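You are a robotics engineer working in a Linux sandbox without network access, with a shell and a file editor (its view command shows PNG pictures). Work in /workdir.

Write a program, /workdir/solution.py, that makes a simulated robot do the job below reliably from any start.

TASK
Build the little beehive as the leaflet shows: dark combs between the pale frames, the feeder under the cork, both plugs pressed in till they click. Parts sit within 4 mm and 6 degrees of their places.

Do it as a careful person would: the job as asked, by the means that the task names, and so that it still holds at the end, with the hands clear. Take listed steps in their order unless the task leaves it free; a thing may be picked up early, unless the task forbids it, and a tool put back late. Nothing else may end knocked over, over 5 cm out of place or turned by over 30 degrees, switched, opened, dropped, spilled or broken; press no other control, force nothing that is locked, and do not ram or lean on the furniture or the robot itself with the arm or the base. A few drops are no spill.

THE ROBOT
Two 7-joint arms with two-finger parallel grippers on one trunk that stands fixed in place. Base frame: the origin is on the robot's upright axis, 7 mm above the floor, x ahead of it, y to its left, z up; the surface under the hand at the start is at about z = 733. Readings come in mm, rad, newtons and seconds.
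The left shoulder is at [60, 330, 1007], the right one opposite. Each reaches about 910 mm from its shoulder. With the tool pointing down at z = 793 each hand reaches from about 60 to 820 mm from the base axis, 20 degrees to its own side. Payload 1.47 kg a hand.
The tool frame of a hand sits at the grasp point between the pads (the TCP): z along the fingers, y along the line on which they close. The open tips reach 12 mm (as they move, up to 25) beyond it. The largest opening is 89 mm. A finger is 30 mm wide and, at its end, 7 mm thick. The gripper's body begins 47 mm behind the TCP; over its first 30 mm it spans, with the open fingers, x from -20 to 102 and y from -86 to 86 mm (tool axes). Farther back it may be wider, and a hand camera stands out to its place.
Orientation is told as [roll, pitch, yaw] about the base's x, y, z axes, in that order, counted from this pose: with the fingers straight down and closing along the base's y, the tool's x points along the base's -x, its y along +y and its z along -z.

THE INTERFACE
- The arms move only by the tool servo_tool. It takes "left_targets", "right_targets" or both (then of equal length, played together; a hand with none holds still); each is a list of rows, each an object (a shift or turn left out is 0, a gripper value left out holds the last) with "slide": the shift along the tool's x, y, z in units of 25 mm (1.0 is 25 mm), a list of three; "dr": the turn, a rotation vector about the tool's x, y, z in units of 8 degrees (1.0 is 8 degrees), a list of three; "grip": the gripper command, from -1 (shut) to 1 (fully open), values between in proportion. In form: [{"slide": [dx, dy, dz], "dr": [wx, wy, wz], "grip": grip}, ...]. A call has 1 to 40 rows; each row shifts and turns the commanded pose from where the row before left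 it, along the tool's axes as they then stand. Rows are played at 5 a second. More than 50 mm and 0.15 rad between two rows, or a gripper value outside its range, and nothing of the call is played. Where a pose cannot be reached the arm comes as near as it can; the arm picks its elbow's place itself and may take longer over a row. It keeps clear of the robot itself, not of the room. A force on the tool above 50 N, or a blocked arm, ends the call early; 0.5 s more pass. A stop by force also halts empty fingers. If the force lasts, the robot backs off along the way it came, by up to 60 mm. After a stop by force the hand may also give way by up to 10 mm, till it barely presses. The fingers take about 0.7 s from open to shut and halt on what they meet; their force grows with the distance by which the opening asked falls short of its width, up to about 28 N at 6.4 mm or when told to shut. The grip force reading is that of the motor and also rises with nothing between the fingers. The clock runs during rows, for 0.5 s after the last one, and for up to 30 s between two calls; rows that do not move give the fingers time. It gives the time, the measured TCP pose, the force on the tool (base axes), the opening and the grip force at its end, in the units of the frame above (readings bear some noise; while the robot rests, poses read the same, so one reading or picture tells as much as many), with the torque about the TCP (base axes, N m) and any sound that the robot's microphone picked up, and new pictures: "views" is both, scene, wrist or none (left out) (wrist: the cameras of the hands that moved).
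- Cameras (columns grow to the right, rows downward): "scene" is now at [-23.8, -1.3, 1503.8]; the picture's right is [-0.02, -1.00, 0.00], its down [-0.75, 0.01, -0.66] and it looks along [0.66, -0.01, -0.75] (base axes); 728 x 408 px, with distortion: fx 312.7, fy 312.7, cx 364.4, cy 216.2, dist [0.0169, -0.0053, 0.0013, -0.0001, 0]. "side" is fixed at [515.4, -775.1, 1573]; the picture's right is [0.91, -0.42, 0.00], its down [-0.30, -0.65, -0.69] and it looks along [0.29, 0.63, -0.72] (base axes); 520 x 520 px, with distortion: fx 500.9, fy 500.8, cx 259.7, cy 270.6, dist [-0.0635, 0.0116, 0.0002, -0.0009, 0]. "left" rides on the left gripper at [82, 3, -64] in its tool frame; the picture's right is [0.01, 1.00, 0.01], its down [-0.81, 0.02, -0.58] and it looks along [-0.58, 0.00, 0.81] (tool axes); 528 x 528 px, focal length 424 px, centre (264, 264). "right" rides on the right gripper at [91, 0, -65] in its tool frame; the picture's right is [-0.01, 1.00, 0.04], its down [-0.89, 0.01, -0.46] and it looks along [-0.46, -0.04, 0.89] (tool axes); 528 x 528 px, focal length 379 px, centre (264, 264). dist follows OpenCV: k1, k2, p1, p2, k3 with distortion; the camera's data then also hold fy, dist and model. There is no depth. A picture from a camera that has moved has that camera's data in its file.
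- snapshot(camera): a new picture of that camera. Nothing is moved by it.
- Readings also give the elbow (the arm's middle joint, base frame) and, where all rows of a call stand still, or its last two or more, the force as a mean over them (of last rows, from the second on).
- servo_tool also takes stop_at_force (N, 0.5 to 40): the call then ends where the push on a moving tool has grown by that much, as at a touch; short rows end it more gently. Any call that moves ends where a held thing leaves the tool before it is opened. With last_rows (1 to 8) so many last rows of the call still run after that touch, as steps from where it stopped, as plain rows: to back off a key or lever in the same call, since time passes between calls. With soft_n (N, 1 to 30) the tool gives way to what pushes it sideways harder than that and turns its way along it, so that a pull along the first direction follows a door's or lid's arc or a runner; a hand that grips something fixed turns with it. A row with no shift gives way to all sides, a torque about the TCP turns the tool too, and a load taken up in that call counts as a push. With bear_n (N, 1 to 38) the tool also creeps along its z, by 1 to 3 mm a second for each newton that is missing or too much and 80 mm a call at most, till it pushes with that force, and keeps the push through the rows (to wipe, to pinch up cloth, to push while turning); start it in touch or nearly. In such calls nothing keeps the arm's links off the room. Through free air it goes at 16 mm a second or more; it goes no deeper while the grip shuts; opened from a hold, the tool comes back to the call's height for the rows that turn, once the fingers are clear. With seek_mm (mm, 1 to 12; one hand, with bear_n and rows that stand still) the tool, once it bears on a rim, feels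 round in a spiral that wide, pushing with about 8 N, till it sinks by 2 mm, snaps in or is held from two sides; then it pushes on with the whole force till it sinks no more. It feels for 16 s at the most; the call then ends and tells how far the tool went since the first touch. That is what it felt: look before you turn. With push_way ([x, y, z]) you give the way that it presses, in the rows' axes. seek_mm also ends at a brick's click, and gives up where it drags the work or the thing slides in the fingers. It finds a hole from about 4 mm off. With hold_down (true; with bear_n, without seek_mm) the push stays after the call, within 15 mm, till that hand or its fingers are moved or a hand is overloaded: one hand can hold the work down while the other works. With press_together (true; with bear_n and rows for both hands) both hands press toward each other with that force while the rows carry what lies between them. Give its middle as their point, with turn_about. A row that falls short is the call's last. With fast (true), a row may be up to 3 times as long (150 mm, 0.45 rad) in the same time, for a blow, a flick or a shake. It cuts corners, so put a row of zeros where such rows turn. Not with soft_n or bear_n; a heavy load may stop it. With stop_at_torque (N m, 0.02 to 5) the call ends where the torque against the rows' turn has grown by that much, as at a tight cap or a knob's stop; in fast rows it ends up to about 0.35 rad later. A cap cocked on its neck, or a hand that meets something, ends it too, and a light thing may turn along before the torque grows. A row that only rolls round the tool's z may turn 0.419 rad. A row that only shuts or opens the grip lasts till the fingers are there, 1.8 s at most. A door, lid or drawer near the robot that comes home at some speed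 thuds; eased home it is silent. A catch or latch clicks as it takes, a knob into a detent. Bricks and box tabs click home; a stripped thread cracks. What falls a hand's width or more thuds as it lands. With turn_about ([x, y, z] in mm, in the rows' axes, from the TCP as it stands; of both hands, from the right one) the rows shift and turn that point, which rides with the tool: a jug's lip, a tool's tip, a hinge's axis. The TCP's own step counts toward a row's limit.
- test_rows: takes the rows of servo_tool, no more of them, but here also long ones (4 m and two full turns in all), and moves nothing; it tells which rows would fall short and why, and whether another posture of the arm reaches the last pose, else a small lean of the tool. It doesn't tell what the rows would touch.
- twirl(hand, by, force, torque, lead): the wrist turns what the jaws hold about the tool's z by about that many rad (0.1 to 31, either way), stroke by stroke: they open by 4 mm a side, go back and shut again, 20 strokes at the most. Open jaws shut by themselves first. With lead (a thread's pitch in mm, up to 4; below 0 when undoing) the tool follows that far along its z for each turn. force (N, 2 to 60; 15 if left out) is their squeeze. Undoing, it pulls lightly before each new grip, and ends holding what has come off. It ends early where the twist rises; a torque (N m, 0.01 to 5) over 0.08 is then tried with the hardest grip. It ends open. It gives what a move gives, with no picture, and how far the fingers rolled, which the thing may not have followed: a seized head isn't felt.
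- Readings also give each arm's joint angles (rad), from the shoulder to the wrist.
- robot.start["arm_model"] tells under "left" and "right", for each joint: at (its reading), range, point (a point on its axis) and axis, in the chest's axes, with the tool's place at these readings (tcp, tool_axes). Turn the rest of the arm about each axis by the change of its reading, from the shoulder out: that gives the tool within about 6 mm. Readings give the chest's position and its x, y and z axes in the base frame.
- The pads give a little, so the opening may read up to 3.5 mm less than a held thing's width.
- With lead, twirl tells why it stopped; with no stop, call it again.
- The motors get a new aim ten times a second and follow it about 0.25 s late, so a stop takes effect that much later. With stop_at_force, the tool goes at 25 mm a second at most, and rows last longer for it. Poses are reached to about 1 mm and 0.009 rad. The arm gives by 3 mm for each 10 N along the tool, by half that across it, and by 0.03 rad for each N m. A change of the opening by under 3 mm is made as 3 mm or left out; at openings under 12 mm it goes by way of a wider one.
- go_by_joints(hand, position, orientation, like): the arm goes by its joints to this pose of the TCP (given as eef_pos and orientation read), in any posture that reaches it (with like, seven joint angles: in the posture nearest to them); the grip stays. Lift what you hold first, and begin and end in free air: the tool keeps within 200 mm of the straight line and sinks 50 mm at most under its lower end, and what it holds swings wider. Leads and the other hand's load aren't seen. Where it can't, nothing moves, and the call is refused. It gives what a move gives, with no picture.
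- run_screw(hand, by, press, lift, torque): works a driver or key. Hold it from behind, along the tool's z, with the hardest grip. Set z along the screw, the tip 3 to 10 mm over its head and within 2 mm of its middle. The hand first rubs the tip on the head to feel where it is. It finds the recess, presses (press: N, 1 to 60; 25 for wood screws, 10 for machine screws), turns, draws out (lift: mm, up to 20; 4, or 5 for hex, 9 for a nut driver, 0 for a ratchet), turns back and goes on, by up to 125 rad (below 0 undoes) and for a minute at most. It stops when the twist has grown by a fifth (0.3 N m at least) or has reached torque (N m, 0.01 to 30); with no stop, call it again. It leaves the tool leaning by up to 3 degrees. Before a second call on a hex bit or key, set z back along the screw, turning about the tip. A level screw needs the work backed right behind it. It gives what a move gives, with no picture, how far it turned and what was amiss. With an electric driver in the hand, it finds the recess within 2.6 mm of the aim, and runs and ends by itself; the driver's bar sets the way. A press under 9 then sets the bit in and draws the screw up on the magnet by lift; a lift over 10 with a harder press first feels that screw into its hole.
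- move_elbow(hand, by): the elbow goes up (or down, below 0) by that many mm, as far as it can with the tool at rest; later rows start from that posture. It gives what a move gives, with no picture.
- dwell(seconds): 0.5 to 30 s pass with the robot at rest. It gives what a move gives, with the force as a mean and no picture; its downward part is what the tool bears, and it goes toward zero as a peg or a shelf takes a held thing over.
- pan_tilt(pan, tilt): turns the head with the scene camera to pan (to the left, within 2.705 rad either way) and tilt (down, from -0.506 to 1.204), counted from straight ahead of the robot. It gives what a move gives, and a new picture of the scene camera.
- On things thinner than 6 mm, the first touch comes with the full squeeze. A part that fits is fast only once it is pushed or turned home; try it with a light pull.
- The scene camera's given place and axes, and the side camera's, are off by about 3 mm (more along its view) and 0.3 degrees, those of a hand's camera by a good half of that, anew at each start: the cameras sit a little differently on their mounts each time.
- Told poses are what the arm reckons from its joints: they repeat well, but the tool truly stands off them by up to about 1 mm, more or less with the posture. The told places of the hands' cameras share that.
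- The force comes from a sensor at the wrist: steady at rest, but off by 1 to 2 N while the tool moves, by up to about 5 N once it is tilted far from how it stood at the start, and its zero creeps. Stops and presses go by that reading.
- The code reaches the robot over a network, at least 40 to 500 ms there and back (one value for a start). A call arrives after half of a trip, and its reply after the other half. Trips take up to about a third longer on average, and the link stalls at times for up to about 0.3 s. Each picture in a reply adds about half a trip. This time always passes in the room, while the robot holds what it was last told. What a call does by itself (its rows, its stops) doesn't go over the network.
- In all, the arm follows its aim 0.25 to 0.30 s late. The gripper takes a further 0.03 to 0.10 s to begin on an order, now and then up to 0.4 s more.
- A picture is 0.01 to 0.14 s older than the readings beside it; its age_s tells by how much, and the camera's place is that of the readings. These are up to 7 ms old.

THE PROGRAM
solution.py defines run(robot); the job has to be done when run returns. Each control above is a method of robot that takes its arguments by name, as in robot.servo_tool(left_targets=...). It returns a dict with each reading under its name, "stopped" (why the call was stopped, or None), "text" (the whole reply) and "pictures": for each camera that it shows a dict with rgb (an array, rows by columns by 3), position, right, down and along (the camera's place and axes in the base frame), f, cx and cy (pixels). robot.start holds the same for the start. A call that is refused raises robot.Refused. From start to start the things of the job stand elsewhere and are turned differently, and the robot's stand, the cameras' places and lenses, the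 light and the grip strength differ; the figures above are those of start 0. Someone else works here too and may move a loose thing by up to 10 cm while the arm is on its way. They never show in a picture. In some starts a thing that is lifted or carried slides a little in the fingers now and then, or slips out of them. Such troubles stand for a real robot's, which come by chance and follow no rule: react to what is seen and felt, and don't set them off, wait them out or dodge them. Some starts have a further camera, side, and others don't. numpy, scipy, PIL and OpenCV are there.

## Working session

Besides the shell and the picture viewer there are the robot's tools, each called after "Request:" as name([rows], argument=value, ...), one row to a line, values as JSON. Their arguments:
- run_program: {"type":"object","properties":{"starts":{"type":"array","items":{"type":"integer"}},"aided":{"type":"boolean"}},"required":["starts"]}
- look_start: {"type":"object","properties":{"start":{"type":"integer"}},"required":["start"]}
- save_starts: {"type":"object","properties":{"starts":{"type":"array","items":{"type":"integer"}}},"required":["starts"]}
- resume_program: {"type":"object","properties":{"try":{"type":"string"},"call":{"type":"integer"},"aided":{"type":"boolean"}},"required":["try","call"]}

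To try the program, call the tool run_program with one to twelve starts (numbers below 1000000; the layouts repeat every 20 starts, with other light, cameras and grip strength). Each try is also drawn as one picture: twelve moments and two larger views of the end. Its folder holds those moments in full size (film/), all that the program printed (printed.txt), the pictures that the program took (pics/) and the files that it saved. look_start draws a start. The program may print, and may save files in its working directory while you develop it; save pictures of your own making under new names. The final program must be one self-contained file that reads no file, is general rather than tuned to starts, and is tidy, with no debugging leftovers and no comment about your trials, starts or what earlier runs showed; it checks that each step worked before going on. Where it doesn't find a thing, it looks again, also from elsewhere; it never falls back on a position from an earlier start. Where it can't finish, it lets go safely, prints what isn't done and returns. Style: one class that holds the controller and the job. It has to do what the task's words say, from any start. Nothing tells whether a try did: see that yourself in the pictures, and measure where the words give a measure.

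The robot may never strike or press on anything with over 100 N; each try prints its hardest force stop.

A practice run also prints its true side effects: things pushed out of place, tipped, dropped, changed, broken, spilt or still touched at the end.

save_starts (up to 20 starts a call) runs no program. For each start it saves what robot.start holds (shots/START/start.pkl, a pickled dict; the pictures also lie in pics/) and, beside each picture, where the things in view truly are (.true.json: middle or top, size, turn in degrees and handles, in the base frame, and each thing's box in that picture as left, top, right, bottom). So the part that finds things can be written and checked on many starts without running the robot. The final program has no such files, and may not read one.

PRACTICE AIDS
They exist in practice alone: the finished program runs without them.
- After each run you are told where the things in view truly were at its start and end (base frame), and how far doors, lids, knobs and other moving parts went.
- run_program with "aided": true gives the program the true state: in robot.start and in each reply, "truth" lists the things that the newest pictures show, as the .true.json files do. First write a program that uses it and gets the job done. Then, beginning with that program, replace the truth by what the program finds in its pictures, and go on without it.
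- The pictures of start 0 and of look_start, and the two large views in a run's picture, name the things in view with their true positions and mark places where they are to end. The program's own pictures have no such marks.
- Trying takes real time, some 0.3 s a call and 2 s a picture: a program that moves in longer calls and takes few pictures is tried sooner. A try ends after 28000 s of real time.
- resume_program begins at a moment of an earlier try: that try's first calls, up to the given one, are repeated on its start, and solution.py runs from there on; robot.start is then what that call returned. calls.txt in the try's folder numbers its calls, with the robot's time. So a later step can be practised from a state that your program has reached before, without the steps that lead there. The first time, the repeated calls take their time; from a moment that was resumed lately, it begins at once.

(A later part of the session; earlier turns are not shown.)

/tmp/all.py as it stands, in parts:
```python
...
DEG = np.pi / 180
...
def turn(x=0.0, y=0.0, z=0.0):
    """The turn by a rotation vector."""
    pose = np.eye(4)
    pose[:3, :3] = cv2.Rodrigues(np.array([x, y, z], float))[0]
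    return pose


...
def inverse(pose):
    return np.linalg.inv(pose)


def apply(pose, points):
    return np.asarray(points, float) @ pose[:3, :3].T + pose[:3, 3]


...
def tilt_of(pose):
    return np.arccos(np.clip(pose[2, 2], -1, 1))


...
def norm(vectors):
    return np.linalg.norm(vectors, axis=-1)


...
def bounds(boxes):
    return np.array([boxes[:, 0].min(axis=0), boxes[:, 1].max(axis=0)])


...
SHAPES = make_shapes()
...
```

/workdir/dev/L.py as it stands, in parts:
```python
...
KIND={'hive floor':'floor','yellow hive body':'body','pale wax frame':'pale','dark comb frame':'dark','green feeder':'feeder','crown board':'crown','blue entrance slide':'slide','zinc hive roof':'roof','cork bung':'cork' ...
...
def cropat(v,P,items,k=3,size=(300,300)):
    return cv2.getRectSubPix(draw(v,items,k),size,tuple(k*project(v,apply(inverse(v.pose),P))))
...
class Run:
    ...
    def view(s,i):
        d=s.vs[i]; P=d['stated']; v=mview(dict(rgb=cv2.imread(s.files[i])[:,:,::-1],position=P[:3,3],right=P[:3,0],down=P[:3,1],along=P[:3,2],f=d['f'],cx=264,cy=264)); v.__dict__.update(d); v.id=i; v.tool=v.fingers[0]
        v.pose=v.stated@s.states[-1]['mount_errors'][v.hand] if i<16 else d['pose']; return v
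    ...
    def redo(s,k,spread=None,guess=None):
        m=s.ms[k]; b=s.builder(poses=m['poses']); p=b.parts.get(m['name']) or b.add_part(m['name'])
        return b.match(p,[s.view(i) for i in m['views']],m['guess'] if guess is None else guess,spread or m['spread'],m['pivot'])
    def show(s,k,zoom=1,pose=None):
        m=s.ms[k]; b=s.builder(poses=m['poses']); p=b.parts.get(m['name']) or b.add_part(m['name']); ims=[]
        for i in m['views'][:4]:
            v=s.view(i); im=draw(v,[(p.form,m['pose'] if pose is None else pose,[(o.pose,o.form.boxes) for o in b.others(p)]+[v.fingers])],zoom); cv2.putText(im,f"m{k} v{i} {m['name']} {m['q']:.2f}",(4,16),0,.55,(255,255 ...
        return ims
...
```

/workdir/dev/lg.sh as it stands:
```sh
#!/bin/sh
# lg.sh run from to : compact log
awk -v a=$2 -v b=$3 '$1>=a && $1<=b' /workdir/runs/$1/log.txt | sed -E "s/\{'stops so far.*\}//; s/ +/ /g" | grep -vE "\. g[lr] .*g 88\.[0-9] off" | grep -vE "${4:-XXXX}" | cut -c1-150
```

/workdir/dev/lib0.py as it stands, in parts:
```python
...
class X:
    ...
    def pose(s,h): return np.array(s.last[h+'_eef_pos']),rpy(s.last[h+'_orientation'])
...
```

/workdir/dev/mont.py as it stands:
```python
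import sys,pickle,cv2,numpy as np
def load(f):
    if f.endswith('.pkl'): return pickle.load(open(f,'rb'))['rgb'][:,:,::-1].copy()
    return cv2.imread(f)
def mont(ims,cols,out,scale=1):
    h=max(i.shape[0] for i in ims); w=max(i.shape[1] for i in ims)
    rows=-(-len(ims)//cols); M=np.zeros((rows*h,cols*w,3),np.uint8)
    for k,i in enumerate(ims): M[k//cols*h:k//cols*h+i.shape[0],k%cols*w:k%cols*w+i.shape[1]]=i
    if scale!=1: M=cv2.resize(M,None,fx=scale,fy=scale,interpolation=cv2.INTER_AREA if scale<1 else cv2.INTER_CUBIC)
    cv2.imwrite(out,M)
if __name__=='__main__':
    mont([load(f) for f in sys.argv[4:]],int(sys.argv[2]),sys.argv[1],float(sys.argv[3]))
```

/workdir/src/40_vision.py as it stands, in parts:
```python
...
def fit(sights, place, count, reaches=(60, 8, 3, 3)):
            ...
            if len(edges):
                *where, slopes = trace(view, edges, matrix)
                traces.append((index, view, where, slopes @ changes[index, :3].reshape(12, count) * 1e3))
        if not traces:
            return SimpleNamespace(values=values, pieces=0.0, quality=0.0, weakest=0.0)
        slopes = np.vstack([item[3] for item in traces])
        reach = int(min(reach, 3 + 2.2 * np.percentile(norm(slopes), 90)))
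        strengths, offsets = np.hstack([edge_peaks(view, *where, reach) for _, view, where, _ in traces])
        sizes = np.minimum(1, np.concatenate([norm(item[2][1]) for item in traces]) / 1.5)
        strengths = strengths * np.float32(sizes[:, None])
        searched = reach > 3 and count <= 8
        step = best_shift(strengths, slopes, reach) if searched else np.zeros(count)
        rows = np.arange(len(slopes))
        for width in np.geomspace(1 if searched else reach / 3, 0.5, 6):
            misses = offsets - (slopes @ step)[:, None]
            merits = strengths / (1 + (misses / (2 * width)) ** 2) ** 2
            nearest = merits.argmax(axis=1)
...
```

View /workdir/v/a.png

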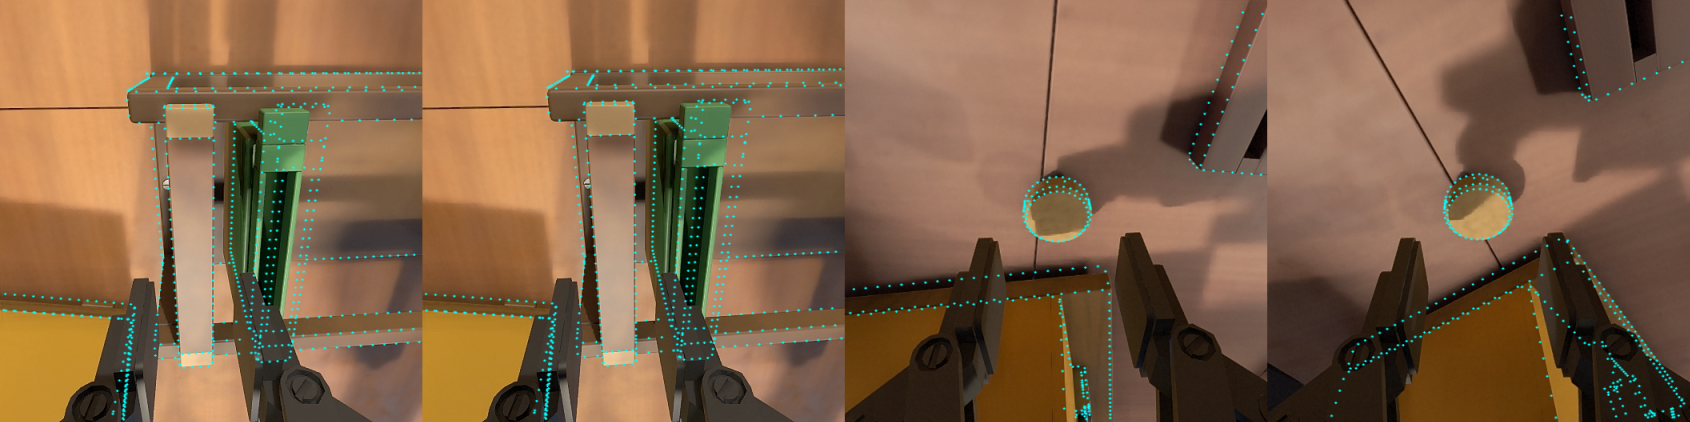

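```bash
cd /workdir && sh dev/lg.sh 026_start63 245 245 body; sh dev/lg.sh 026_start67 228 239 "body|\. s"; sh dev/lg.sh 026_start73 263 263 body; echo; sh dev/lg.sh 026_start60 436 470 "\. s"; echo; sh dev/lg.sh 026_start70 536 571 "\. s"
```

```text
245 m180 dark 3 v83+1 q 0.64 w 0.48 n 451 d [0.9 -0.5 3.8 -0.1 0 0.2] err 0.7 0.4 2.8 tilt 0.1/0
245 m181 dark 3 v83+1 q 0.52 w 0.52 n 445 d [0 -0.4 0 0 0 0.1] err -0.2 0.5 -1.0 tilt 0.0/0
245 SEAT dark 3 False [0.8 -0.8 3.8 -0.1 0 0.2]
245 SETBACK the dark 3 does not sit in its seat
229 m166 dark 3 held v80+0 q 0.56 w 0.53 n 53 d [0 0 0 0.3 0.2 -0.2] err 0.5 0.3 -0.2 tilt 0.5/0
229 m167 dark 3 held v80+0 q 0.55 w 0.41 n 53 d [0 0 -0.1 -0.2 0.1 -0.2] err 0.1 0.4 -0.3 tilt 0.2/0
229 m168 dark 3 held v80+0 q 0.56 w 0.43 n 52 d [-0.1 -0.1 0.1 -0.3 0.2 -0.3] err 0.1 0.7 -0.1 tilt 0.1/0
231 DOWN dark 3 left 4.6
238 . gr at [419.3 -0.8 1003.4] F [0.2 -0.3 0] g 88.5 DQ 0.29 off [0.3 -0.2 -0.5 0.1]
239 m173 dark 3 v81+1 q 0.51 w 0.34 n 448 d [0.4 0.9 5.1 1.3 -0.4 -0.4] err 1.8 0.7 3.9 tilt 1.4/0
239 m174 dark 3 v81+1 q 0.40 w 0.40 n 443 d [-1.1 0.2 0 0 0 -0.1] err 0.3 0.0 -1.3 tilt 0.0/0
239 SEAT dark 3 False [0.2 -2.1 5.1 -1.3 -0.3 -0.4]
239 SETBACK the dark 3 does not sit in its seat
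263 m197 pale 2 v91+1 q 0.80 w 0.61 n 233 d [-0.6 -1.1 -1.6 -1.9 1.4 -0.1] err -1.4 -2.1 -1.5 tilt 2.4/0
263 m198 pale 2 v91+1 q 0.65 w 0.58 n 282 d [0.6 0.4 0 0 0 -0.1] err -0.2 -0.5 0.2 tilt 0.0/0
263 SEAT pale 2 False [-2.6 2.1 -1.6 1.6 1.8 -0.1]
263 SETBACK the pale 2 does not sit in its seat

436 m324 roof v147+0 q 0.44 w 0.53 n 38 d [-0.4 0.3 0 0 0 0.1] err -0.1 -0.0 -0.8 tilt 0.0/0
438 m325 roof held v148+0 q 0.55 w 0.48 n 25 d [0.2 0.3 0 -0.3 0.1 -0.1] err 0.2 -0.3 -0.8 tilt 0.4/0
440 m326 roof held v149+0 q 0.56 w 0.60 n 25 d [0 0.1 0 0.1 0.2 -0.1] err -0.1 -0.4 -0.2 tilt 0.3/0
440 m327 roof held v149+0 q 0.55 w 0.46 n 25 d [0.1 0.2 0.5 -0.2 0.8 0] err 0.1 -0.2 0.4 tilt 0.4/0
440 m328 roof held v149+0 q 0.61 w 0.43 n 25 d [0.5 0.3 0.4 -0.3 0.6 0.2] err -0.3 -0.7 0.3 tilt 0.3/0
440 PATH 22 top 3 dq 0.50 0.1s
442 m329 roof held v150+0 q 0.50 w 0.39 n 25 d [0 0 0 -0.2 -0.1 -0.1] err 0.0 -0.4 -0.6 tilt 0.2/0
442 m330 roof held v150+0 q 0.51 w 0.54 n 25 d [-0.1 0 -0.4 -0.1 -0.5 -0.1] err -0.0 -0.3 -0.9 tilt 0.3/0
442 m331 roof held v150+0 q 0.52 w 0.44 n 25 d [0.3 0 1.1 -0.7 1 0.6] err 0.3 -0.5 0.6 tilt 1.4/0
442 PRED [0.2 0 -0.2 0 0.1 0 0]
445 m332 roof held v151+0 q 0.53 w 0.56 n 25 d [0 -0.1 0 0.2 0.3 0.2] err 0.2 -0.0 -0.2 tilt 0.3/0
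445 m333 roof held v151+0 q 0.48 w 0.48 n 25 d [0 -0.1 0.6 0 1.1 0.2] err 0.3 -0.3 0.5 tilt 1.1/0
445 m334 roof held v151+0 q 0.56 w 0.45 n 25 d [0.2 0.2 -0.2 0.1 0.1 0] err -0.2 0.1 -0.4 tilt 0.1/0
445 m335 body v151+0 q 0.00 w 0.00 n 0 d [0 0 0 0 0 0] err -1.8 1.1 -0.3 tilt 0.0/0 UNSURE
447 DOWN roof left -0.1
455 m336 body v152+1 q 0.36 w 0.22 n 36 d [2.8 -1.2 1.5 -0.4 0 0.7] err 1.0 -0.1 1.2 tilt 0.4/0
455 m337 body v152+1 q 0.60 w 0.37 n 38 d [4.7 1.2 0 0 0 0.1] err 2.9 2.3 -0.3 tilt 0.0/0
455 m338 body v152+1 q 0.61 w 0.37 n 38 d [1.9 2 0 0 0 -0.6] err 3.0 2.3 -0.3 tilt 0.0/0
455 m339 roof v152+1 q 0.65 w 0.49 n 345 d [-4.4 -1.7 0 -0.1 0.1 0.3] err 0.2 -0.4 -0.5 tilt 0.1/0
455 m340 roof v152+1 q 0.65 w 0.53 n 345 d [-4.4 -1.7 0 0 0 0.3] err 0.2 -0.4 -0.6 tilt 0.0/0
455 m341 roof v152+1 q 0.65 w 0.53 n 345 d [-0.1 0 0 0 0 0] err 0.2 -0.4 -0.6 tilt 0.0/0
455 SEAT roof False [0.7 -4.7 0 0 0 0.3]
455 SETBACK the roof does not sit in its seat
459 m342 roof v154+1 q 0.72 w 0.49 n 360 d [0.1 0.4 0.2 -0.2 -0.1 0.1] err 0.3 0.1 -0.4 tilt 0.2/0
459 m343 roof v154+1 q 0.70 w 0.48 n 338 d [0.2 0.2 0 0 0 0.1] err 0.4 -0.2 -0.6 tilt 0.0/0
459 m344 roof v154+1 q 0.70 w 0.48 n 338 d [0.1 -0.4 0 0 0 0] err 0.4 -0.2 -0.6 tilt 0.0/0
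463 m345 body v156+1 q 0.79 w 0.72 n 64 d [-2.9 -2 -0.2 0.7 0.1 0] err 0.0 0.3 -0.5 tilt 0.7/0
463 m346 body v156+1 q 0.76 w 0.60 n 71 d [-3.1 -1.3 0 0 0 0.1] err -0.1 1.1 -0.3 tilt 0.0/0
463 m347 body v156+1 q 0.80 w 0.91 n 52 d [-0.1 0.5 0 0 0 0] err 0.0 0.2 -0.3 tilt 0.0/0
469 m348 body v158+2 q 0.76 w 0.72 n 111 d [-0.1 -0.6 -2.4 0.3 -0.1 0.1] err -0.1 -0.4 -2.7 tilt 0.4/0
469 m349 body v158+2 q 0.74 w 0.74 n 130 d [0.1 -0.1 0 0 0 0] err 0.1 0.1 -0.3 tilt 0.0/0
469 m350 body v158+2 q 0.74 w 0.74 n 130 d [0.3 0.8 0 0 0 0] err 0.1 0.1 -0.3 tilt 0.0/0
469 m351 roof v158+2 q 0.65 w 0.47 n 655 d [-1.7 0.5 0.3 -0.1 0.1 0.3] err 0.1 -0.3 -0.3 tilt 0.1/0
469 m352 roof v158+2 q 0.64 w 0.51 n 655 d [-1.7 0.4 0 0 0 0.3] err 0.1 -0.4 -0.6 tilt 0.0/0
469 m353 roof v158+2 q 0.64 w 0.50 n 655 d [-0.1 -0.1 0 0 0 0] err 0.1 -0.4 -0.6 tilt 0.0/0
469 SEAT roof True [-0.8 -1.5 0 0 0 0.3]

537 m384 roof held v183+0 q 0.45 w 0.38 n 22 d [-0.1 0 0 0 0.1 -0.1] err -0.7 -0.5 -0.7 tilt 0.3/0
539 m385 roof held v184+0 q 0.51 w 0.17 n 24 d [0 0.2 0 -0.1 0.1 -0.2] err -0.3 -0.6 -1.4 tilt 0.4/0 UNSURE
539 m386 roof held v184+0 q 0.51 w 0.10 n 24 d [0 0.2 -0.3 -0.2 0.2 -0.2] err -0.3 -0.5 -1.6 tilt 0.5/0 UNSURE
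539 m387 roof held v184+0 q 0.56 w 0.19 n 22 d [0.7 0.6 2.1 0.7 0.2 0] err -0.0 -1.6 0.8 tilt 0.5/0 UNSURE
539 PATH 20 top 0 dq 0.21 0.1s
541 m388 roof held v185+0 q 0.47 w 0.53 n 22 d [0 -0.2 0 -0.1 -0.2 0.4] err -0.5 -1.2 -0.6 tilt 0.2/0
541 m389 roof held v185+0 q 0.52 w 0.29 n 21 d [0 -0.3 2.3 0.9 0.6 0.4] err -0.1 -1.0 1.6 tilt 1.1/0
541 m390 roof held v185+0 q 0.55 w 0.51 n 21 d [-0.2 -0.2 1.7 0.7 -0.2 0.7] err -0.1 -1.2 1.1 tilt 0.7/0
541 SLID roof [0.6 -0.3 -2.2 -0.8 0.6 -0.6]
541 PRED [0.1 0 -0.1 0 0 0 0]
544 m391 roof held v186+0 q 0.53 w 0.59 n 21 d [0 0.1 0 0.2 -0.3 -0.1] err 0.1 -0.1 2.0 tilt 0.4/1
544 m392 roof held v186+0 q 0.54 w 0.59 n 21 d [0.1 0.1 -0.3 0.1 -0.5 -0.1] err 0.1 -0.2 1.8 tilt 0.6/1
544 m393 roof held v186+0 q 0.57 w 0.53 n 21 d [0.2 0.2 -0.2 0 -0.9 0.2] err 0.1 -0.6 1.9 tilt 0.9/1
544 m394 body v186+0 q 0.00 w 0.00 n 0 d [0 0 0 0 0 0] err 0.1 0.3 -0.9 tilt 0.0/0 UNSURE
546 DOWN roof left 2.9
551 . gl at [512.2 74.4 1166.4] F [-0.3 0.3 -1.3] g 88.4 {'hardest press of base, trunk or arm so far': '46 N', 'stops so far': 3} off [0.1 0.2 0.6 0.
553 . gl at [448.2 -35.6 1165.7] F [-0.3 0.2 -1.4] g 88.4 {'hardest press of base, trunk or arm so far': '46 N', 'stops so far': 3} off [-0.4 -0.1 -0.
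555 . gl at [431.8 -6.2 1166.3] F [0 0.5 -1.2] g 88.4 {'hardest press of base, trunk or arm so far': '46 N', 'stops so far': 3} off [0.2 -0.2 0.5 0.3]
556 m395 body v187+2 q 0.43 w 0.72 n 9 d [2.8 -1.3 0.2 -0.7 -1.4 1.3] err 2.9 -1.1 -0.7 tilt 1.6/0
556 m396 body v187+2 q 0.45 w 0.56 n 19 d [2.7 -2.7 0 0 0 -0.1] err 2.8 -2.4 -0.9 tilt 0.0/0
556 m397 body v187+2 q 0.39 w 0.35 n 41 d [2 -2.8 0 0 0 0.1] err 3.5 -3.2 -0.9 tilt 0.0/0
556 m398 roof v187+2 q 0.68 w 0.54 n 632 d [-1.7 4.4 1 -0.3 -0.1 -0.2] err 0.6 1.1 0.1 tilt 0.4/0
556 m399 roof v187+2 q 0.61 w 0.53 n 630 d [-1.6 4.4 0 0 0 -0.2] err 0.7 1.1 -0.9 tilt 0.0/0
556 m400 roof v187+2 q 0.60 w 0.52 n 630 d [0.1 -0.2 0 0 0 0] err 0.7 1.1 -0.9 tilt 0.0/0
556 SEAT roof False [-3.5 -3.2 0 0 0 -0.2]
556 SETBACK the roof does not sit in its seat
557 . gl at [432.4 28.9 1162.5] F [0 0.4 -1.6] g 88.4 DQ 0.19 {'hardest press of base, trunk or arm so far': '46 N', 'stops so far': 3} off [0.3 0.5 -
559 . gl at [577.5 185.9 1086] F [-0.8 0.3 -2.5] g 88.4 {'hardest press of base, trunk or arm so far': '46 N', 'stops so far': 3} off [0.3 -0.1 -0.3 0
560 m401 roof v190+1 q 0.67 w 0.49 n 422 d [-0.1 -0.8 0.5 0.3 -0.2 0.1] err 0.6 0.3 -0.4 tilt 0.3/0
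560 m402 roof v190+1 q 0.62 w 0.48 n 422 d [0 -0.7 0 0 0 0.1] err 0.7 0.4 -0.9 tilt 0.0/0
560 m403 roof v190+1 q 0.62 w 0.49 n 422 d [0.2 0.1 0 0 0 -0.1] err 0.7 0.3 -0.9 tilt 0.0/0
561 . gl at [497.3 40 1113.6] F [-0.1 0.1 -1.9] g 88.4 {'hardest press of base, trunk or arm so far': '46 N', 'stops so far': 3} off [0.4 0 0.4 0.2]
563 . gl at [572.9 171.1 1034.1] F [-0.6 -0.1 -2.6] g 88.4 {'hardest press of base, trunk or arm so far': '46 N', 'stops so far': 3} off [0.1 -0.5 0.5
564 m404 body v192+1 q 0.66 w 0.44 n 38 d [-2.7 2.1 -10 0.8 -0.1 -0.1] err 0.1 -0.3 -10.8 tilt 0.8/0
564 m405 body v192+1 q 0.59 w 0.39 n 38 d [-3.6 5.5 0 0 0 -0.1] err -0.8 3.1 -0.9 tilt 0.0/0
565 . gl at [493.2 42.5 1168.3] F [0.2 -0.2 -1.9] g 88.4 {'hardest press of base, trunk or arm so far': '46 N', 'stops so far': 3} off [-0.2 0 -0.4 0.
567 . gl at [575.7 185.2 1085.8] F [0.1 0.5 -2.5] g 88.4 {'hardest press of base, trunk or arm so far': '46 N', 'stops so far': 3} off [-0.1 0 0.2 0.3
569 . gl at [432.5 28.9 1162.6] F [0 0 -1.7] g 88.4 {'hardest press of base, trunk or arm so far': '46 N', 'stops so far': 3} off [0.1 -0.1 0.5 0.3]
570 m406 body v194+2 q 0.61 w 0.59 n 63 d [1 -3.3 -1.5 0 -0.8 0.1] err 0.2 -0.2 -2.3 tilt 0.8/0
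570 m407 body v194+2 q 0.59 w 0.51 n 102 d [1.5 -3.2 0 0 0 0.1] err 0.7 -0.1 -0.9 tilt 0.0/0
570 m408 body v194+2 q 0.59 w 0.51 n 102 d [1.2 0.1 0 0 0 0] err 0.7 -0.1 -0.9 tilt 0.0/0
570 m409 roof v194+2 q 0.69 w 0.51 n 564 d [0.3 1.5 0.6 0.1 -0.2 -0.1] err 0.5 0.5 -0.3 tilt 0.2/0
570 m410 roof v194+2 q 0.66 w 0.62 n 564 d [0.4 1.5 0 0 0 -0.2] err 0.6 0.5 -0.9 tilt 0.0/0
570 m411 roof v194+2 q 0.66 w 0.62 n 564 d [0.2 0.1 0 0 0 0] err 0.6 0.5 -0.9 tilt 0.0/0
570 SEAT roof True [-1.5 -0.2 0 0 0 -0.2]
571 . gl at [249.9 600.2 1100.5] F [0 -0.1 -1.6] g 88.4 {'hardest press of base, trunk or arm so far': '46 N', 'stops so far': 3} off [-0.1 0.2 0.5 0.
```

```bash
cd /workdir/dev && cat > w4.py <<'E'
from L import *
ims=[]
for tag,k in (('026_start63',180),('026_start67',173)):
    r=Run(tag)
    for kk in (k,k+1): ims+=[im[130:-130,130:-130] for im in r.show(kk,2)]
mont(ims,4,'../v/a.png',.6)
E
python3 w4.py; cd ..; sh dev/lg.sh 026_start63 246 256 "body|\. s"; sh dev/lg.sh 026_start67 240 250 "body|\. s"
```

```text
249 m182 dark 3 v85+1 q 0.65 w 0.48 n 455 d [0.3 -0.3 0.3 -0.1 0 0] err 1.0 0.1 3.1 tilt 0.3/0
253 TAKE dark 3 left cost 1.5 lean 0 width 17.8 t 436.5
256 . gl at [476.4 -9.8 1007.1] F [-0.2 0.5 0.2] g 28.9 off [0.4 0.8 -0.2 0.3]
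240 . gr at [420.1 -1.5 1003.8] F [0 0.1 0.1] g 88.5 DQ 0.42 off [-0.2 -0.3 -0.5 0.1]
243 m175 dark 3 v83+1 q 0.52 w 0.39 n 452 d [0.1 -1.1 3.1 -1 0.8 0.1] err 1.9 -0.4 6.9 tilt 0.6/0
247 TAKE dark 3 right cost 0.8 lean 1 width 18.3 t 433.7
249 . gr at [434.4 10.7 1012.7] F [0 0.5 0.6] g 29.6 off [0 -0.1 0.4 0.1]
```

View /workdir/v/a.png

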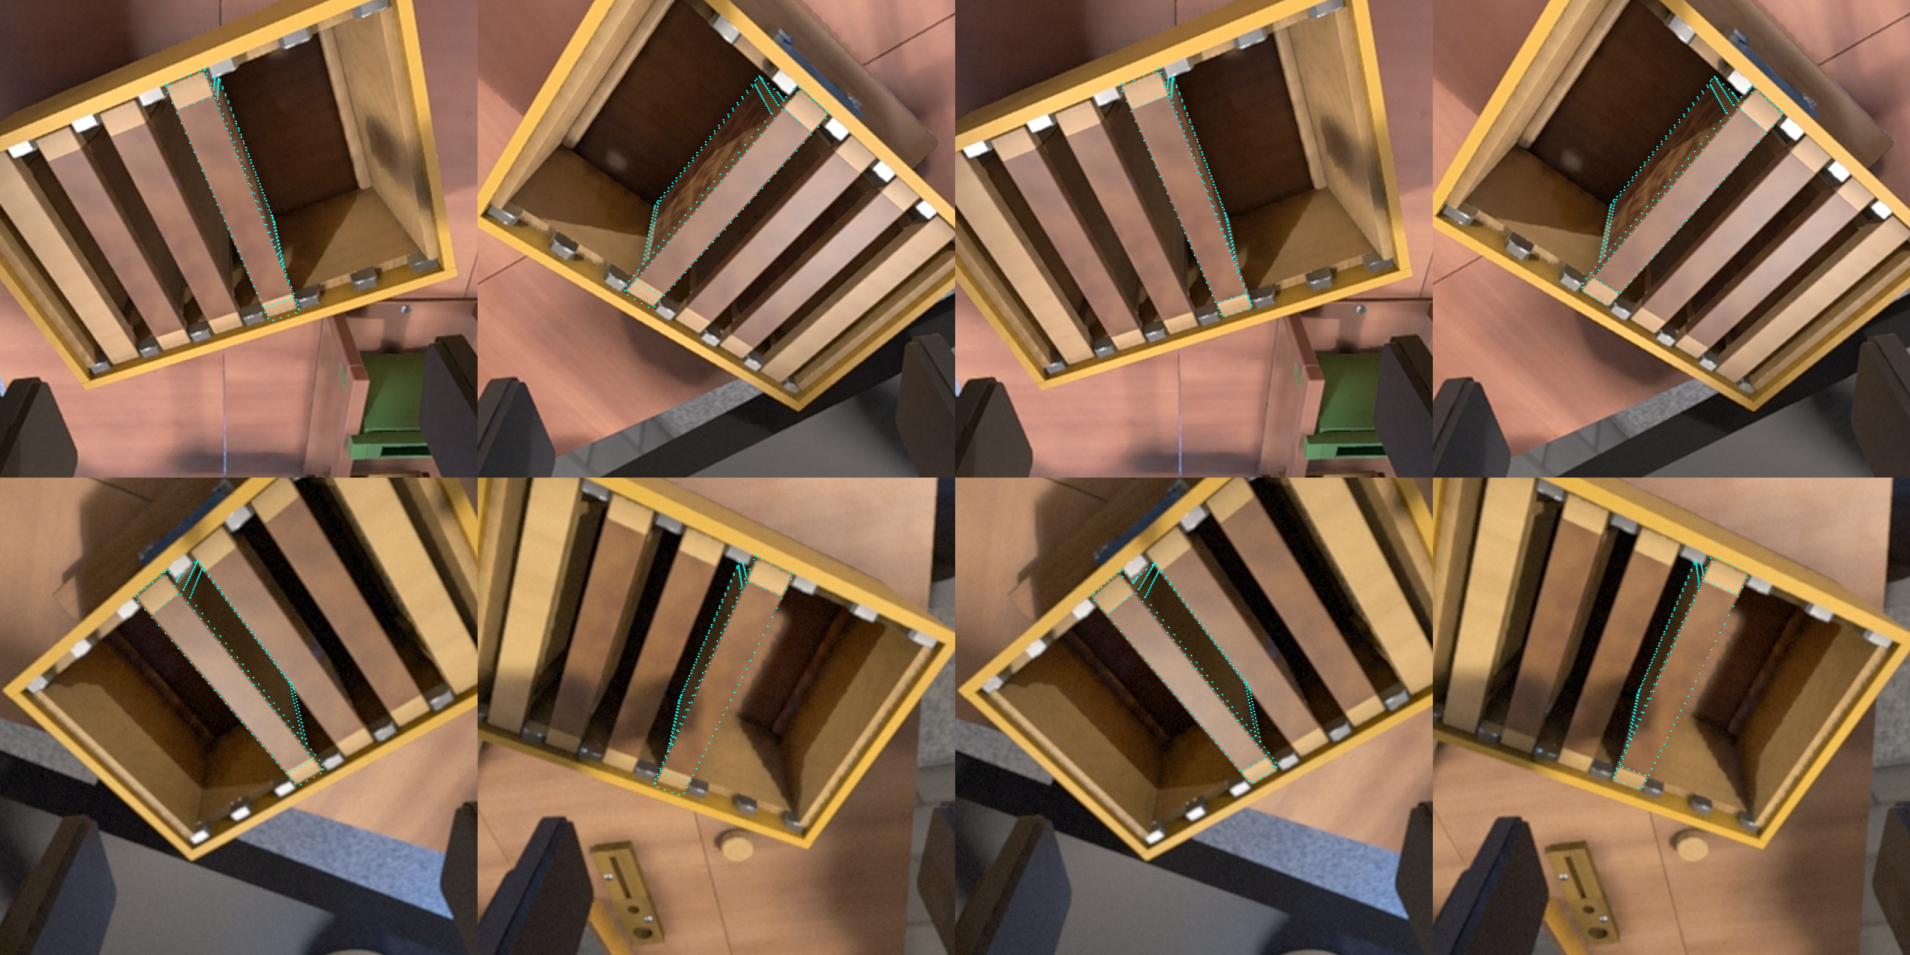

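```bash
cd /workdir/dev && cat > w5.py <<'E'
import L
from L import *
src=open('/workdir/src/40_vision.py').read()
W=float(sys.argv[1]); exec(src.replace('for item in traces]) / 1.5)',f'for item in traces]) / {W})'),L.__dict__)
out=[]
for s in (60,63,64,67,70,73,74):
    r=Run(f'026_start{s}'); r.view=functools.lru_cache(8)(r.view)
    for k,m in enumerate(r.ms):
        kind=m['name'].split()[0]; sp=m['spread']
        cat='free' if len(m['views'])in(2,3) and sp[2]==4 else 'held' if m['pivot'] is not None and sp[2]==6 else None
        if not cat or m['q']<.3: continue
        x=r.redo(k); c=apply(x.pose,bounds(SHAPES[kind].boxes).mean(0)*r.states[-1]['scale']); ts=[t for t in r.vs[m['views'][-1]]['truth'] if KIND.get(t['name'])==kind]
        if ts: t=min(ts,key=lambda t:norm(c-t['centre'])); out.append((cat,kind,c-t['centre'],x.quality,x.weakest,x.pieces,tilt_of(x.pose)/DEG-t['tilt']))
for cat in ('free','held'):
  for kind in KIND.values():
    o=[x for x in out if x[:2]==(cat,kind)]
    if not o: continue
    e=np.array([x[2] for x in o]); md=np.median(e,0); d=norm(e-md); P=lambda j,p:np.percentile([x[j] for x in o],p)
    print(W,cat,kind,len(o),f'zbias {md[2]:.1f} err {np.median(d):.1f} {np.percentile(d,90):.1f} {d.max():.1f} q {P(3,5):.2f} {P(3,50):.2f} w {P(4,5):.2f} n {P(5,5):.0f} {P(5,50):.0f} tilt {P(6,90):.1f}')
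E
(python3 w5.py 1.5 > /tmp/a.txt & python3 w5.py 5 > /tmp/b.txt; wait); paste -d'|' /tmp/a.txt <(cut -d' ' -f5- /tmp/b.txt)
```

```text
1.5 free floor 24 zbias -0.1 err 1.0 2.1 3.2 q 0.51 0.62 w 0.42 n 229 474 tilt 1.6|zbias -0.1 err 1.0 2.7 3.3 q 0.51 0.63 w 0.41 n 217 459 tilt 1.6
1.5 free body 95 zbias 0.3 err 1.0 1.6 11.1 q 0.50 0.71 w 0.39 n 64 783 tilt 0.5|zbias 0.2 err 0.9 1.6 9.8 q 0.52 0.72 w 0.40 n 45 748 tilt 0.4
1.5 free pale 30 zbias -0.3 err 1.2 2.5 4.4 q 0.59 0.67 w 0.37 n 225 327 tilt 1.8|zbias -0.3 err 1.2 2.5 4.4 q 0.59 0.68 w 0.39 n 213 286 tilt 1.8
1.5 free dark 51 zbias -0.1 err 1.0 2.0 7.2 q 0.53 0.66 w 0.42 n 296 374 tilt 0.6|zbias -0.1 err 0.9 1.8 7.3 q 0.54 0.67 w 0.44 n 269 323 tilt 0.6
1.5 free feeder 14 zbias -0.2 err 1.0 3.0 4.0 q 0.52 0.69 w 0.32 n 426 464 tilt 1.1|zbias -0.4 err 1.0 2.4 2.9 q 0.52 0.70 w 0.31 n 405 432 tilt 1.1
1.5 free crown 43 zbias 0.4 err 0.8 1.2 1.7 q 0.62 0.71 w 0.43 n 210 379 tilt 0.4|zbias 0.4 err 0.8 1.3 1.7 q 0.62 0.72 w 0.41 n 205 362 tilt 0.5
1.5 free slide 14 zbias 0.4 err 0.8 1.7 5.2 q 0.56 0.66 w 0.28 n 105 134 tilt 0.9|zbias 0.4 err 0.7 1.5 2.2 q 0.57 0.66 w 0.33 n 94 107 tilt 0.8
1.5 free roof 18 zbias -0.4 err 0.6 1.1 2.0 q 0.62 0.67 w 0.40 n 332 401 tilt 0.4|zbias -0.4 err 0.6 1.1 1.9 q 0.63 0.68 w 0.40 n 322 389 tilt 0.4
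1.5 free cork 26 zbias 0.5 err 0.7 1.1 1.6 q 0.52 0.57 w 0.44 n 151 177 tilt 1.6|zbias 0.5 err 0.7 1.1 1.5 q 0.52 0.57 w 0.46 n 93 110 tilt 1.6
1.5 free plug 14 zbias 0.5 err 0.7 1.0 1.2 q 0.56 0.62 w 0.41 n 176 184 tilt 1.9|zbias 0.4 err 0.7 1.0 1.2 q 0.53 0.58 w 0.42 n 67 79 tilt 1.6
1.5 held body 21 zbias -0.4 err 0.9 2.0 3.9 q 0.56 0.63 w 0.24 n 74 105 tilt 0.6|zbias -0.4 err 0.9 1.8 3.8 q 0.56 0.64 w 0.25 n 74 104 tilt 0.6
1.5 held pale 47 zbias -0.8 err 1.2 2.2 3.7 q 0.48 0.60 w 0.15 n 44 54 tilt 1.4|zbias -0.8 err 1.2 2.2 3.0 q 0.49 0.60 w 0.19 n 42 52 tilt 1.1
1.5 held dark 76 zbias -0.3 err 1.1 2.0 4.2 q 0.50 0.58 w 0.18 n 50 65 tilt 0.8|zbias -0.2 err 1.1 2.1 4.1 q 0.52 0.59 w 0.27 n 47 60 tilt 0.8
1.5 held feeder 25 zbias -1.1 err 1.4 2.7 5.7 q 0.48 0.58 w 0.26 n 131 144 tilt 1.3|zbias -0.9 err 1.5 2.6 5.8 q 0.49 0.59 w 0.27 n 130 141 tilt 1.3
1.5 held crown 21 zbias 0.1 err 0.8 1.0 1.2 q 0.56 0.63 w 0.43 n 78 104 tilt 0.5|zbias 0.1 err 0.8 1.1 1.2 q 0.57 0.66 w 0.49 n 65 91 tilt 0.5
1.5 held slide 22 zbias -0.0 err 0.9 1.5 2.1 q 0.55 0.63 w 0.34 n 61 62 tilt 0.8|zbias -0.0 err 0.9 1.5 2.1 q 0.55 0.63 w 0.34 n 61 62 tilt 0.8
1.5 held roof 21 zbias -0.1 err 0.9 1.9 2.3 q 0.44 0.53 w 0.15 n 20 25 tilt 1.1|zbias -0.1 err 0.9 1.9 2.3 q 0.44 0.53 w 0.15 n 20 25 tilt 1.1
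1.5 held cork 21 zbias -0.2 err 0.8 1.3 2.0 q 0.43 0.50 w 0.42 n 61 64 tilt 0.6|zbias -0.2 err 0.8 1.3 2.0 q 0.44 0.49 w 0.46 n 52 54 tilt 0.7
1.5 held plug 25 zbias -0.5 err 1.2 2.8 4.3 q 0.47 0.52 w 0.40 n 70 75 tilt 1.1|zbias -0.5 err 1.2 3.2 4.4 q 0.40 0.50 w 0.30 n 36 39 tilt 1.3
```

```bash
cd /workdir/dev && cat > w6.py <<'E'
from L import *
ims=[]
for s in (61,62,71):
    r=Run(f'026_start{s}')
    for m in r.ms:
        if m['name']=='slide' and m['spread'][2]==4 and m['q']>.4:
            for i in m['views']:
                v=r.view(i); e=apply(inverse(m['pose']),v.pose[:3,3])
                if abs(e[1])>50 and len(ims)<10:
                    im=cropat(v,apply(m['pose'],[0,0,28]),[],2,(330,330)); t=[t for t in v.truth if 'slide' in t['name']]
                    side=(turn(z=-t[0]['yaw']*DEG)[:3,:3]@(v.pose[:3,3]-t[0]['centre']))[1] if t else 0
                    cv2.putText(im,f'{s} side {side:.0f}',(4,16),0,.55,(255,255,255),2); ims.append(im)
mont(ims,5,'../v/a.png')
E
python3 w6.py
```

```text
(no output)
```

View /workdir/v/a.png

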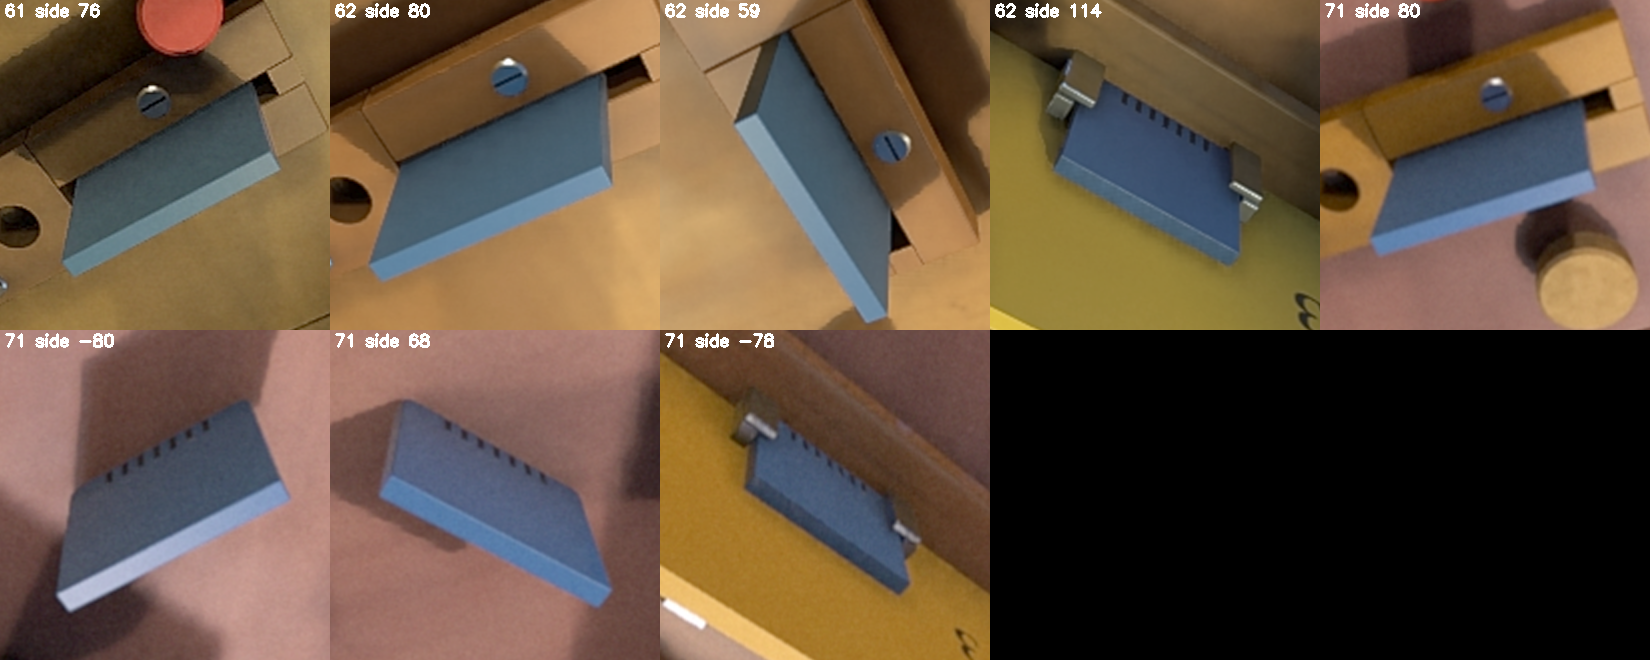

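```bash
cd /workdir && sh dev/lg.sh 026_start71 101 127 "body" | cut -c1-125; echo; sh dev/lg.sh 026_start64 610 650 "crown|\. g|\[0 0 0\] at" | cut -c1-135
```

```text
101 m72 slide v37+0 q 0.60 w 0.43 n 56 d [-0.2 0.1 0 0 0 -0.1] err -0.7 0.3 0.3 tilt 0.0/0
102 . sl [5.6 0 39.6] stop6 at [651.1 178.4 798] F [0.4 0.3 -0.1] g 69.9 off [0.2 0.3 -1 0.2]
103 m73 slide v38+0 q 0.60 w 0.45 n 56 d [-0.5 0.4 0 0 0 0] err -0.9 0.6 0.3 tilt 0.0/0
104 . sl [0 0 0] at [651.2 178.4 798.5] F [0.4 0.3 0.1] g 58.0 off [0.3 0.3 -0.5 0.2]
105 m74 slide held v39+0 q 0.65 w 0.43 n 40 d [0 0.1 0 -0.1 0 -0.1] err -0.9 -0.3 0.3 tilt 0.0/0
106 . sl [-8.4 0 -59.4] at [651.4 177.7 858.6] F [0.8 0.3 -0.9] g 58.0 off [0.5 -0.4 -0.4 0.2]
107 m75 slide held v40+0 q 0.58 w 0.41 n 62 d [-0.3 0.1 0 0.3 0.2 0.1] err -0.4 -0.2 0.4 tilt 0.4/0
107 m76 slide held v40+0 q 0.62 w 0.41 n 62 d [0.1 0 -0.3 0.1 0 0] err -0.8 0.0 0.1 tilt 0.1/0
107 m77 slide held v40+0 q 0.74 w 0.70 n 63 d [1.8 -0.3 -1.1 0.2 1 0.2] err -2.1 0.5 -0.9 tilt 1.1/0
107 PATH 16 top 84 dq 0.13 0.1s
108 . sl [32.8 278.2 -27.5] at [572.5 -88 880.7] F [0.5 -0.1 -0.3] g 58.0 off [1 -0.2 0.3 0.3]
109 m78 slide held v41+0 q 0.44 w 0.44 n 63 d [-0.2 0.1 0 0 0.8 0.1] err -1.4 1.3 -0.7 tilt 1.0/1
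109 m79 slide held v41+0 q 0.51 w 0.48 n 64 d [0 0.1 -0.2 0.1 0.8 0.1] err -1.5 1.4 -1.0 tilt 1.0/1
109 m80 slide held v41+0 q 0.51 w 0.49 n 62 d [-2.4 -0.1 0.9 0 -0.6 0.2] err 0.1 0.3 0.5 tilt 0.4/1
109 PRED [0.3 0 -0.7 0 0.5 0 -0.2]
110 . sl [0.1 -0.1 -0.2] at [571.8 -87.8 880.2] F [1 0.4 -0.1] g 58.0 off [0.1 0.1 -0.4 0.2]
111 . sl [-21 0.2 25.2] stop6 at [552.7 -72.2 859.2] F [0.4 0.9 -0.5] g 58.0 off [0.6 0.2 -0.2 0.2]
112 m81 slide held v42+0 q 0.55 w 0.57 n 64 d [-0.1 0 0 0 0.3 -0.1] err -1.4 1.5 -1.3 tilt 0.4/2
112 m82 slide held v42+0 q 0.61 w 0.43 n 62 d [0 0 0.8 -0.1 1.2 -0.1] err -1.3 1.3 -0.7 tilt 1.3/2
112 m83 slide held v42+0 q 0.58 w 0.51 n 62 d [-3.2 -0.2 1.3 0 -1.4 -0.1] err 0.7 0.1 0.6 tilt 1.3/2
113 . sl [-3.7 -0.4 9] at [548.3 -69.1 850.2] F [0.5 0.4 -1.2] g 58.0 off [0.1 -0.3 -1 0.1]
114 . sl [7.3 0.2 34] stop5 at [548.3 -67.5 826] F [-0.2 1.3 -0.5] g 58.0 TOUCH off [0.1 1.3 9.6 0.4]
114 DOWN slide left 6.6
115 . sl [-5.5 0.9 -28.7] at [549 -68.9 854.9] F [-0.5 2.7 -4.8] g 58.0 off [0.8 -0.1 -0.3 0.8]
116 m85 slide held v43+0 q 0.34 w 0.20 n 62 d [0.2 0 0 0 -0.7 0] err -2.9 2.5 -0.3 tilt 1.0/4 UNSURE
116 m86 slide held v43+0 q 0.51 w 0.32 n 62 d [0 0 1.8 -0.1 5.3 0] err -1.3 1.2 -0.1 tilt 5.0/4
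116 m87 slide held v43+0 q 0.52 w 0.30 n 62 d [-2.4 0 2 0 2.9 0.2] err -0.0 0.2 0.7 tilt 2.6/4
116 SLID slide [-0.1 0 -1.8 0.1 5.3 -0.1]
117 . sl [2.4 0 5.7] at [550.3 -70.8 849.3] F [0.5 0.7 -3.4] g 58.0 off [1.3 -1.5 0.2 0.6]
118 . sl [10.4 0.1 33.2] stop5 at [550.6 -71.7 850] F [2.7 -2 -0.3] g 58.0 TOUCH off [1.6 -2.4 35.7 1]
118 DOWN slide left 32.7
119 . sl [-3.5 -0.8 -2.1] at [549 -68.4 852.6] F [4.7 -1.9 0] g 58.0 off [0 0.9 -0.5 0.3]
120 m88 slide held v44+0 q 0.35 w 0.19 n 62 d [0 0.2 0 0.3 -0.7 0.2] err -2.2 1.3 -0.2 tilt 2.0/1 UNSURE
120 m89 slide held v44+0 q 0.67 w 0.65 n 63 d [-0.1 0 1.6 -0.1 4.6 0] err -0.8 0.7 -0.1 tilt 3.3/1
120 m90 slide held v44+0 q 0.73 w 0.69 n 62 d [-1.4 -0.1 1.7 -0.1 3.4 0.1] err 0.0 0.1 0.4 tilt 2.2/1
120 SLID slide [-0.2 0 -1.5 0.1 4.6 0]
121 . sl [3.5 0 5.1] at [547.4 -67.8 849.7] F [5.1 -2.7 0.8] g 58.0 off [-2.9 2.6 2.5 2.3]
122 . sl [4.5 0.2 1] at [546.6 -67.2 848.4] F [3.2 -1.9 -0.4] g 58.0 off [-3.7 3.2 1.2 2.1]
122 SETBACK the arm fell short of its aim
123 . sl [-8.5 0 -23.5] at [545.1 -65.6 863.2] F [5 -3.2 -0.9] g 58.0 {'left hand out of reach, approached as far as the arm 
123 PATH NOPATH 0.1s
123 REFUSED go_by_joints it found no way there; nothing moved
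123 REFUSED go_by_joints it found no way there; nothing moved
124 . gl at [595.7 -108.3 1006.2] F [0.3 0.6 -0.3] g 58.0 off [-0.2 -0.3 2.8 0.4]
124 REFUSED go_by_joints it found no way there; nothing moved
125 . gl at [616.4 -126 1175.7] F [0.2 0.5 -0.7] g 58.0 off [0.1 0.1 -0.2 0.1]
125 REFUSED go_by_joints it found no way there; nothing moved
126 . gl at [597.1 -112.8 1361.9] F [-0.1 1 -0.4] g 58.0 off [-0.9 0.4 2.3 0.2]
127 . gl at [552.4 -95.2 1110.1] F [0.6 0.7 -0.3] g 58.0 off [-0.2 0.3 -0.5 0.3]

612 . sl [0 0 42] at [426 -39.2 913.1] F [-1 -0.8 -1.6] g 0.0 off [0.3 0.5 0.4 0.2]
613 . sl [0 0 20] stop5 at [425.9 -39.3 907.3] F [-0.5 -1.2 -0.7] g 0.0 TOUCH off [0.2 0.4 14.6 0.2]
614 . sl [0 0 0] bear20 hold1 soft2 at [426.3 -39.9 906.7] F [-1.5 -0.1 19.1] g 0.0 {'left_still pressing with': 20, 'stops so far': 1}
615 . sl [0 0 0] bear38 hold1 soft2 at [426.3 -39.8 906.3] F [-0.8 -0.2 38.7] g 0.0 {'left_still pressing with': 38, 'stops so far': 1}
616 . sl [-0.4 -0.7 -45] at [420.2 -33.8 921.4] F [-0.9 -0.9 -1.7] g 0.0 off [-6.1 6 -29.9 2.3]
623 m422 cork v210+2 q 0.57 w 0.51 n 269 d [-0.6 -0.3 3.3 0.1 0.2 0] err 0.1 0.2 1.4 tilt 0.2/0
623 m423 cork v210+2 q 0.35 w 0.35 n 269 d [0.7 -0.2 0 0 0 0] err 1.5 0.3 -1.8 tilt 0.0/0 UNSURE
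623 m424 cork v210+2 q 0.33 w 0.33 n 270 d [-0.4 -1.2 0 0 0 0] err -0.3 -1.1 -1.8 tilt 0.0/0 UNSURE
623 SEAT cork False [1.1 1.1 2 0.3 -0.3 -0.5]
623 SETBACK the cork does not sit in its seat
627 m425 cork v213+1 q 0.56 w 0.50 n 180 d [-1.5 0.7 1 -0.9 -0.4 0] err 0.2 -0.1 1.2 tilt 1.4/0
627 m426 cork v213+1 q 0.38 w 0.39 n 179 d [-2 -0.3 0 0 0 0] err -0.3 -1.0 -1.8 tilt 0.0/0
627 m427 cork v213+1 q 0.38 w 0.39 n 179 d [-0.5 -1.1 0 0 0 0] err -0.3 -1.0 -1.8 tilt 0.0/0
634 . sl [0 0 42] at [423.4 -39.9 910.5] F [-1.1 -0.4 -1.5] g 0.0 off [-0.3 0.1 -0.1 0.2]
635 . sl [0 0 20] stop5 at [423.7 -40.2 907] F [-1 -0.8 -0.9] g 0.0 TOUCH off [0 -0.2 16.4 0.2]
636 . sl [0 0 0] bear20 hold1 soft2 at [423.8 -40.5 906.7] F [-2.2 1.1 19.9] g 0.0 {'left_still pressing with': 20, 'stops so far': 1} 
637 . sl [0 0 0] bear38 hold1 soft2 at [423.6 -40.6 906.3] F [-0.5 0.1 37.7] g 0.0 {'left_still pressing with': 38, 'stops so far': 1} 
638 . sl [0.1 -1.5 -45] at [417.3 -33.7 921.2] F [-0.7 -0.7 -1.8] g 0.0 off [-6.3 6.9 -30.1 2.6]
649 m437 cork v217+2 q 0.57 w 0.48 n 270 d [-0.2 -0.4 3.2 0 -0.4 0] err 0.0 0.2 0.4 tilt 0.4/0
649 m438 cork v217+2 q 0.35 w 0.36 n 269 d [0 -1.8 0 0 0 0] err 0.2 -1.3 -2.8 tilt 0.0/0 UNSURE
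649 m439 cork v217+2 q 0.34 w 0.36 n 269 d [0.3 -1.5 0 0 0 0] err 0.2 -1.3 -2.8 tilt 0.0/0 UNSURE
649 SEAT cork False [1.6 -0.4 0 0 0 -0.3]
649 SETBACK the cork does not sit in its seat
```

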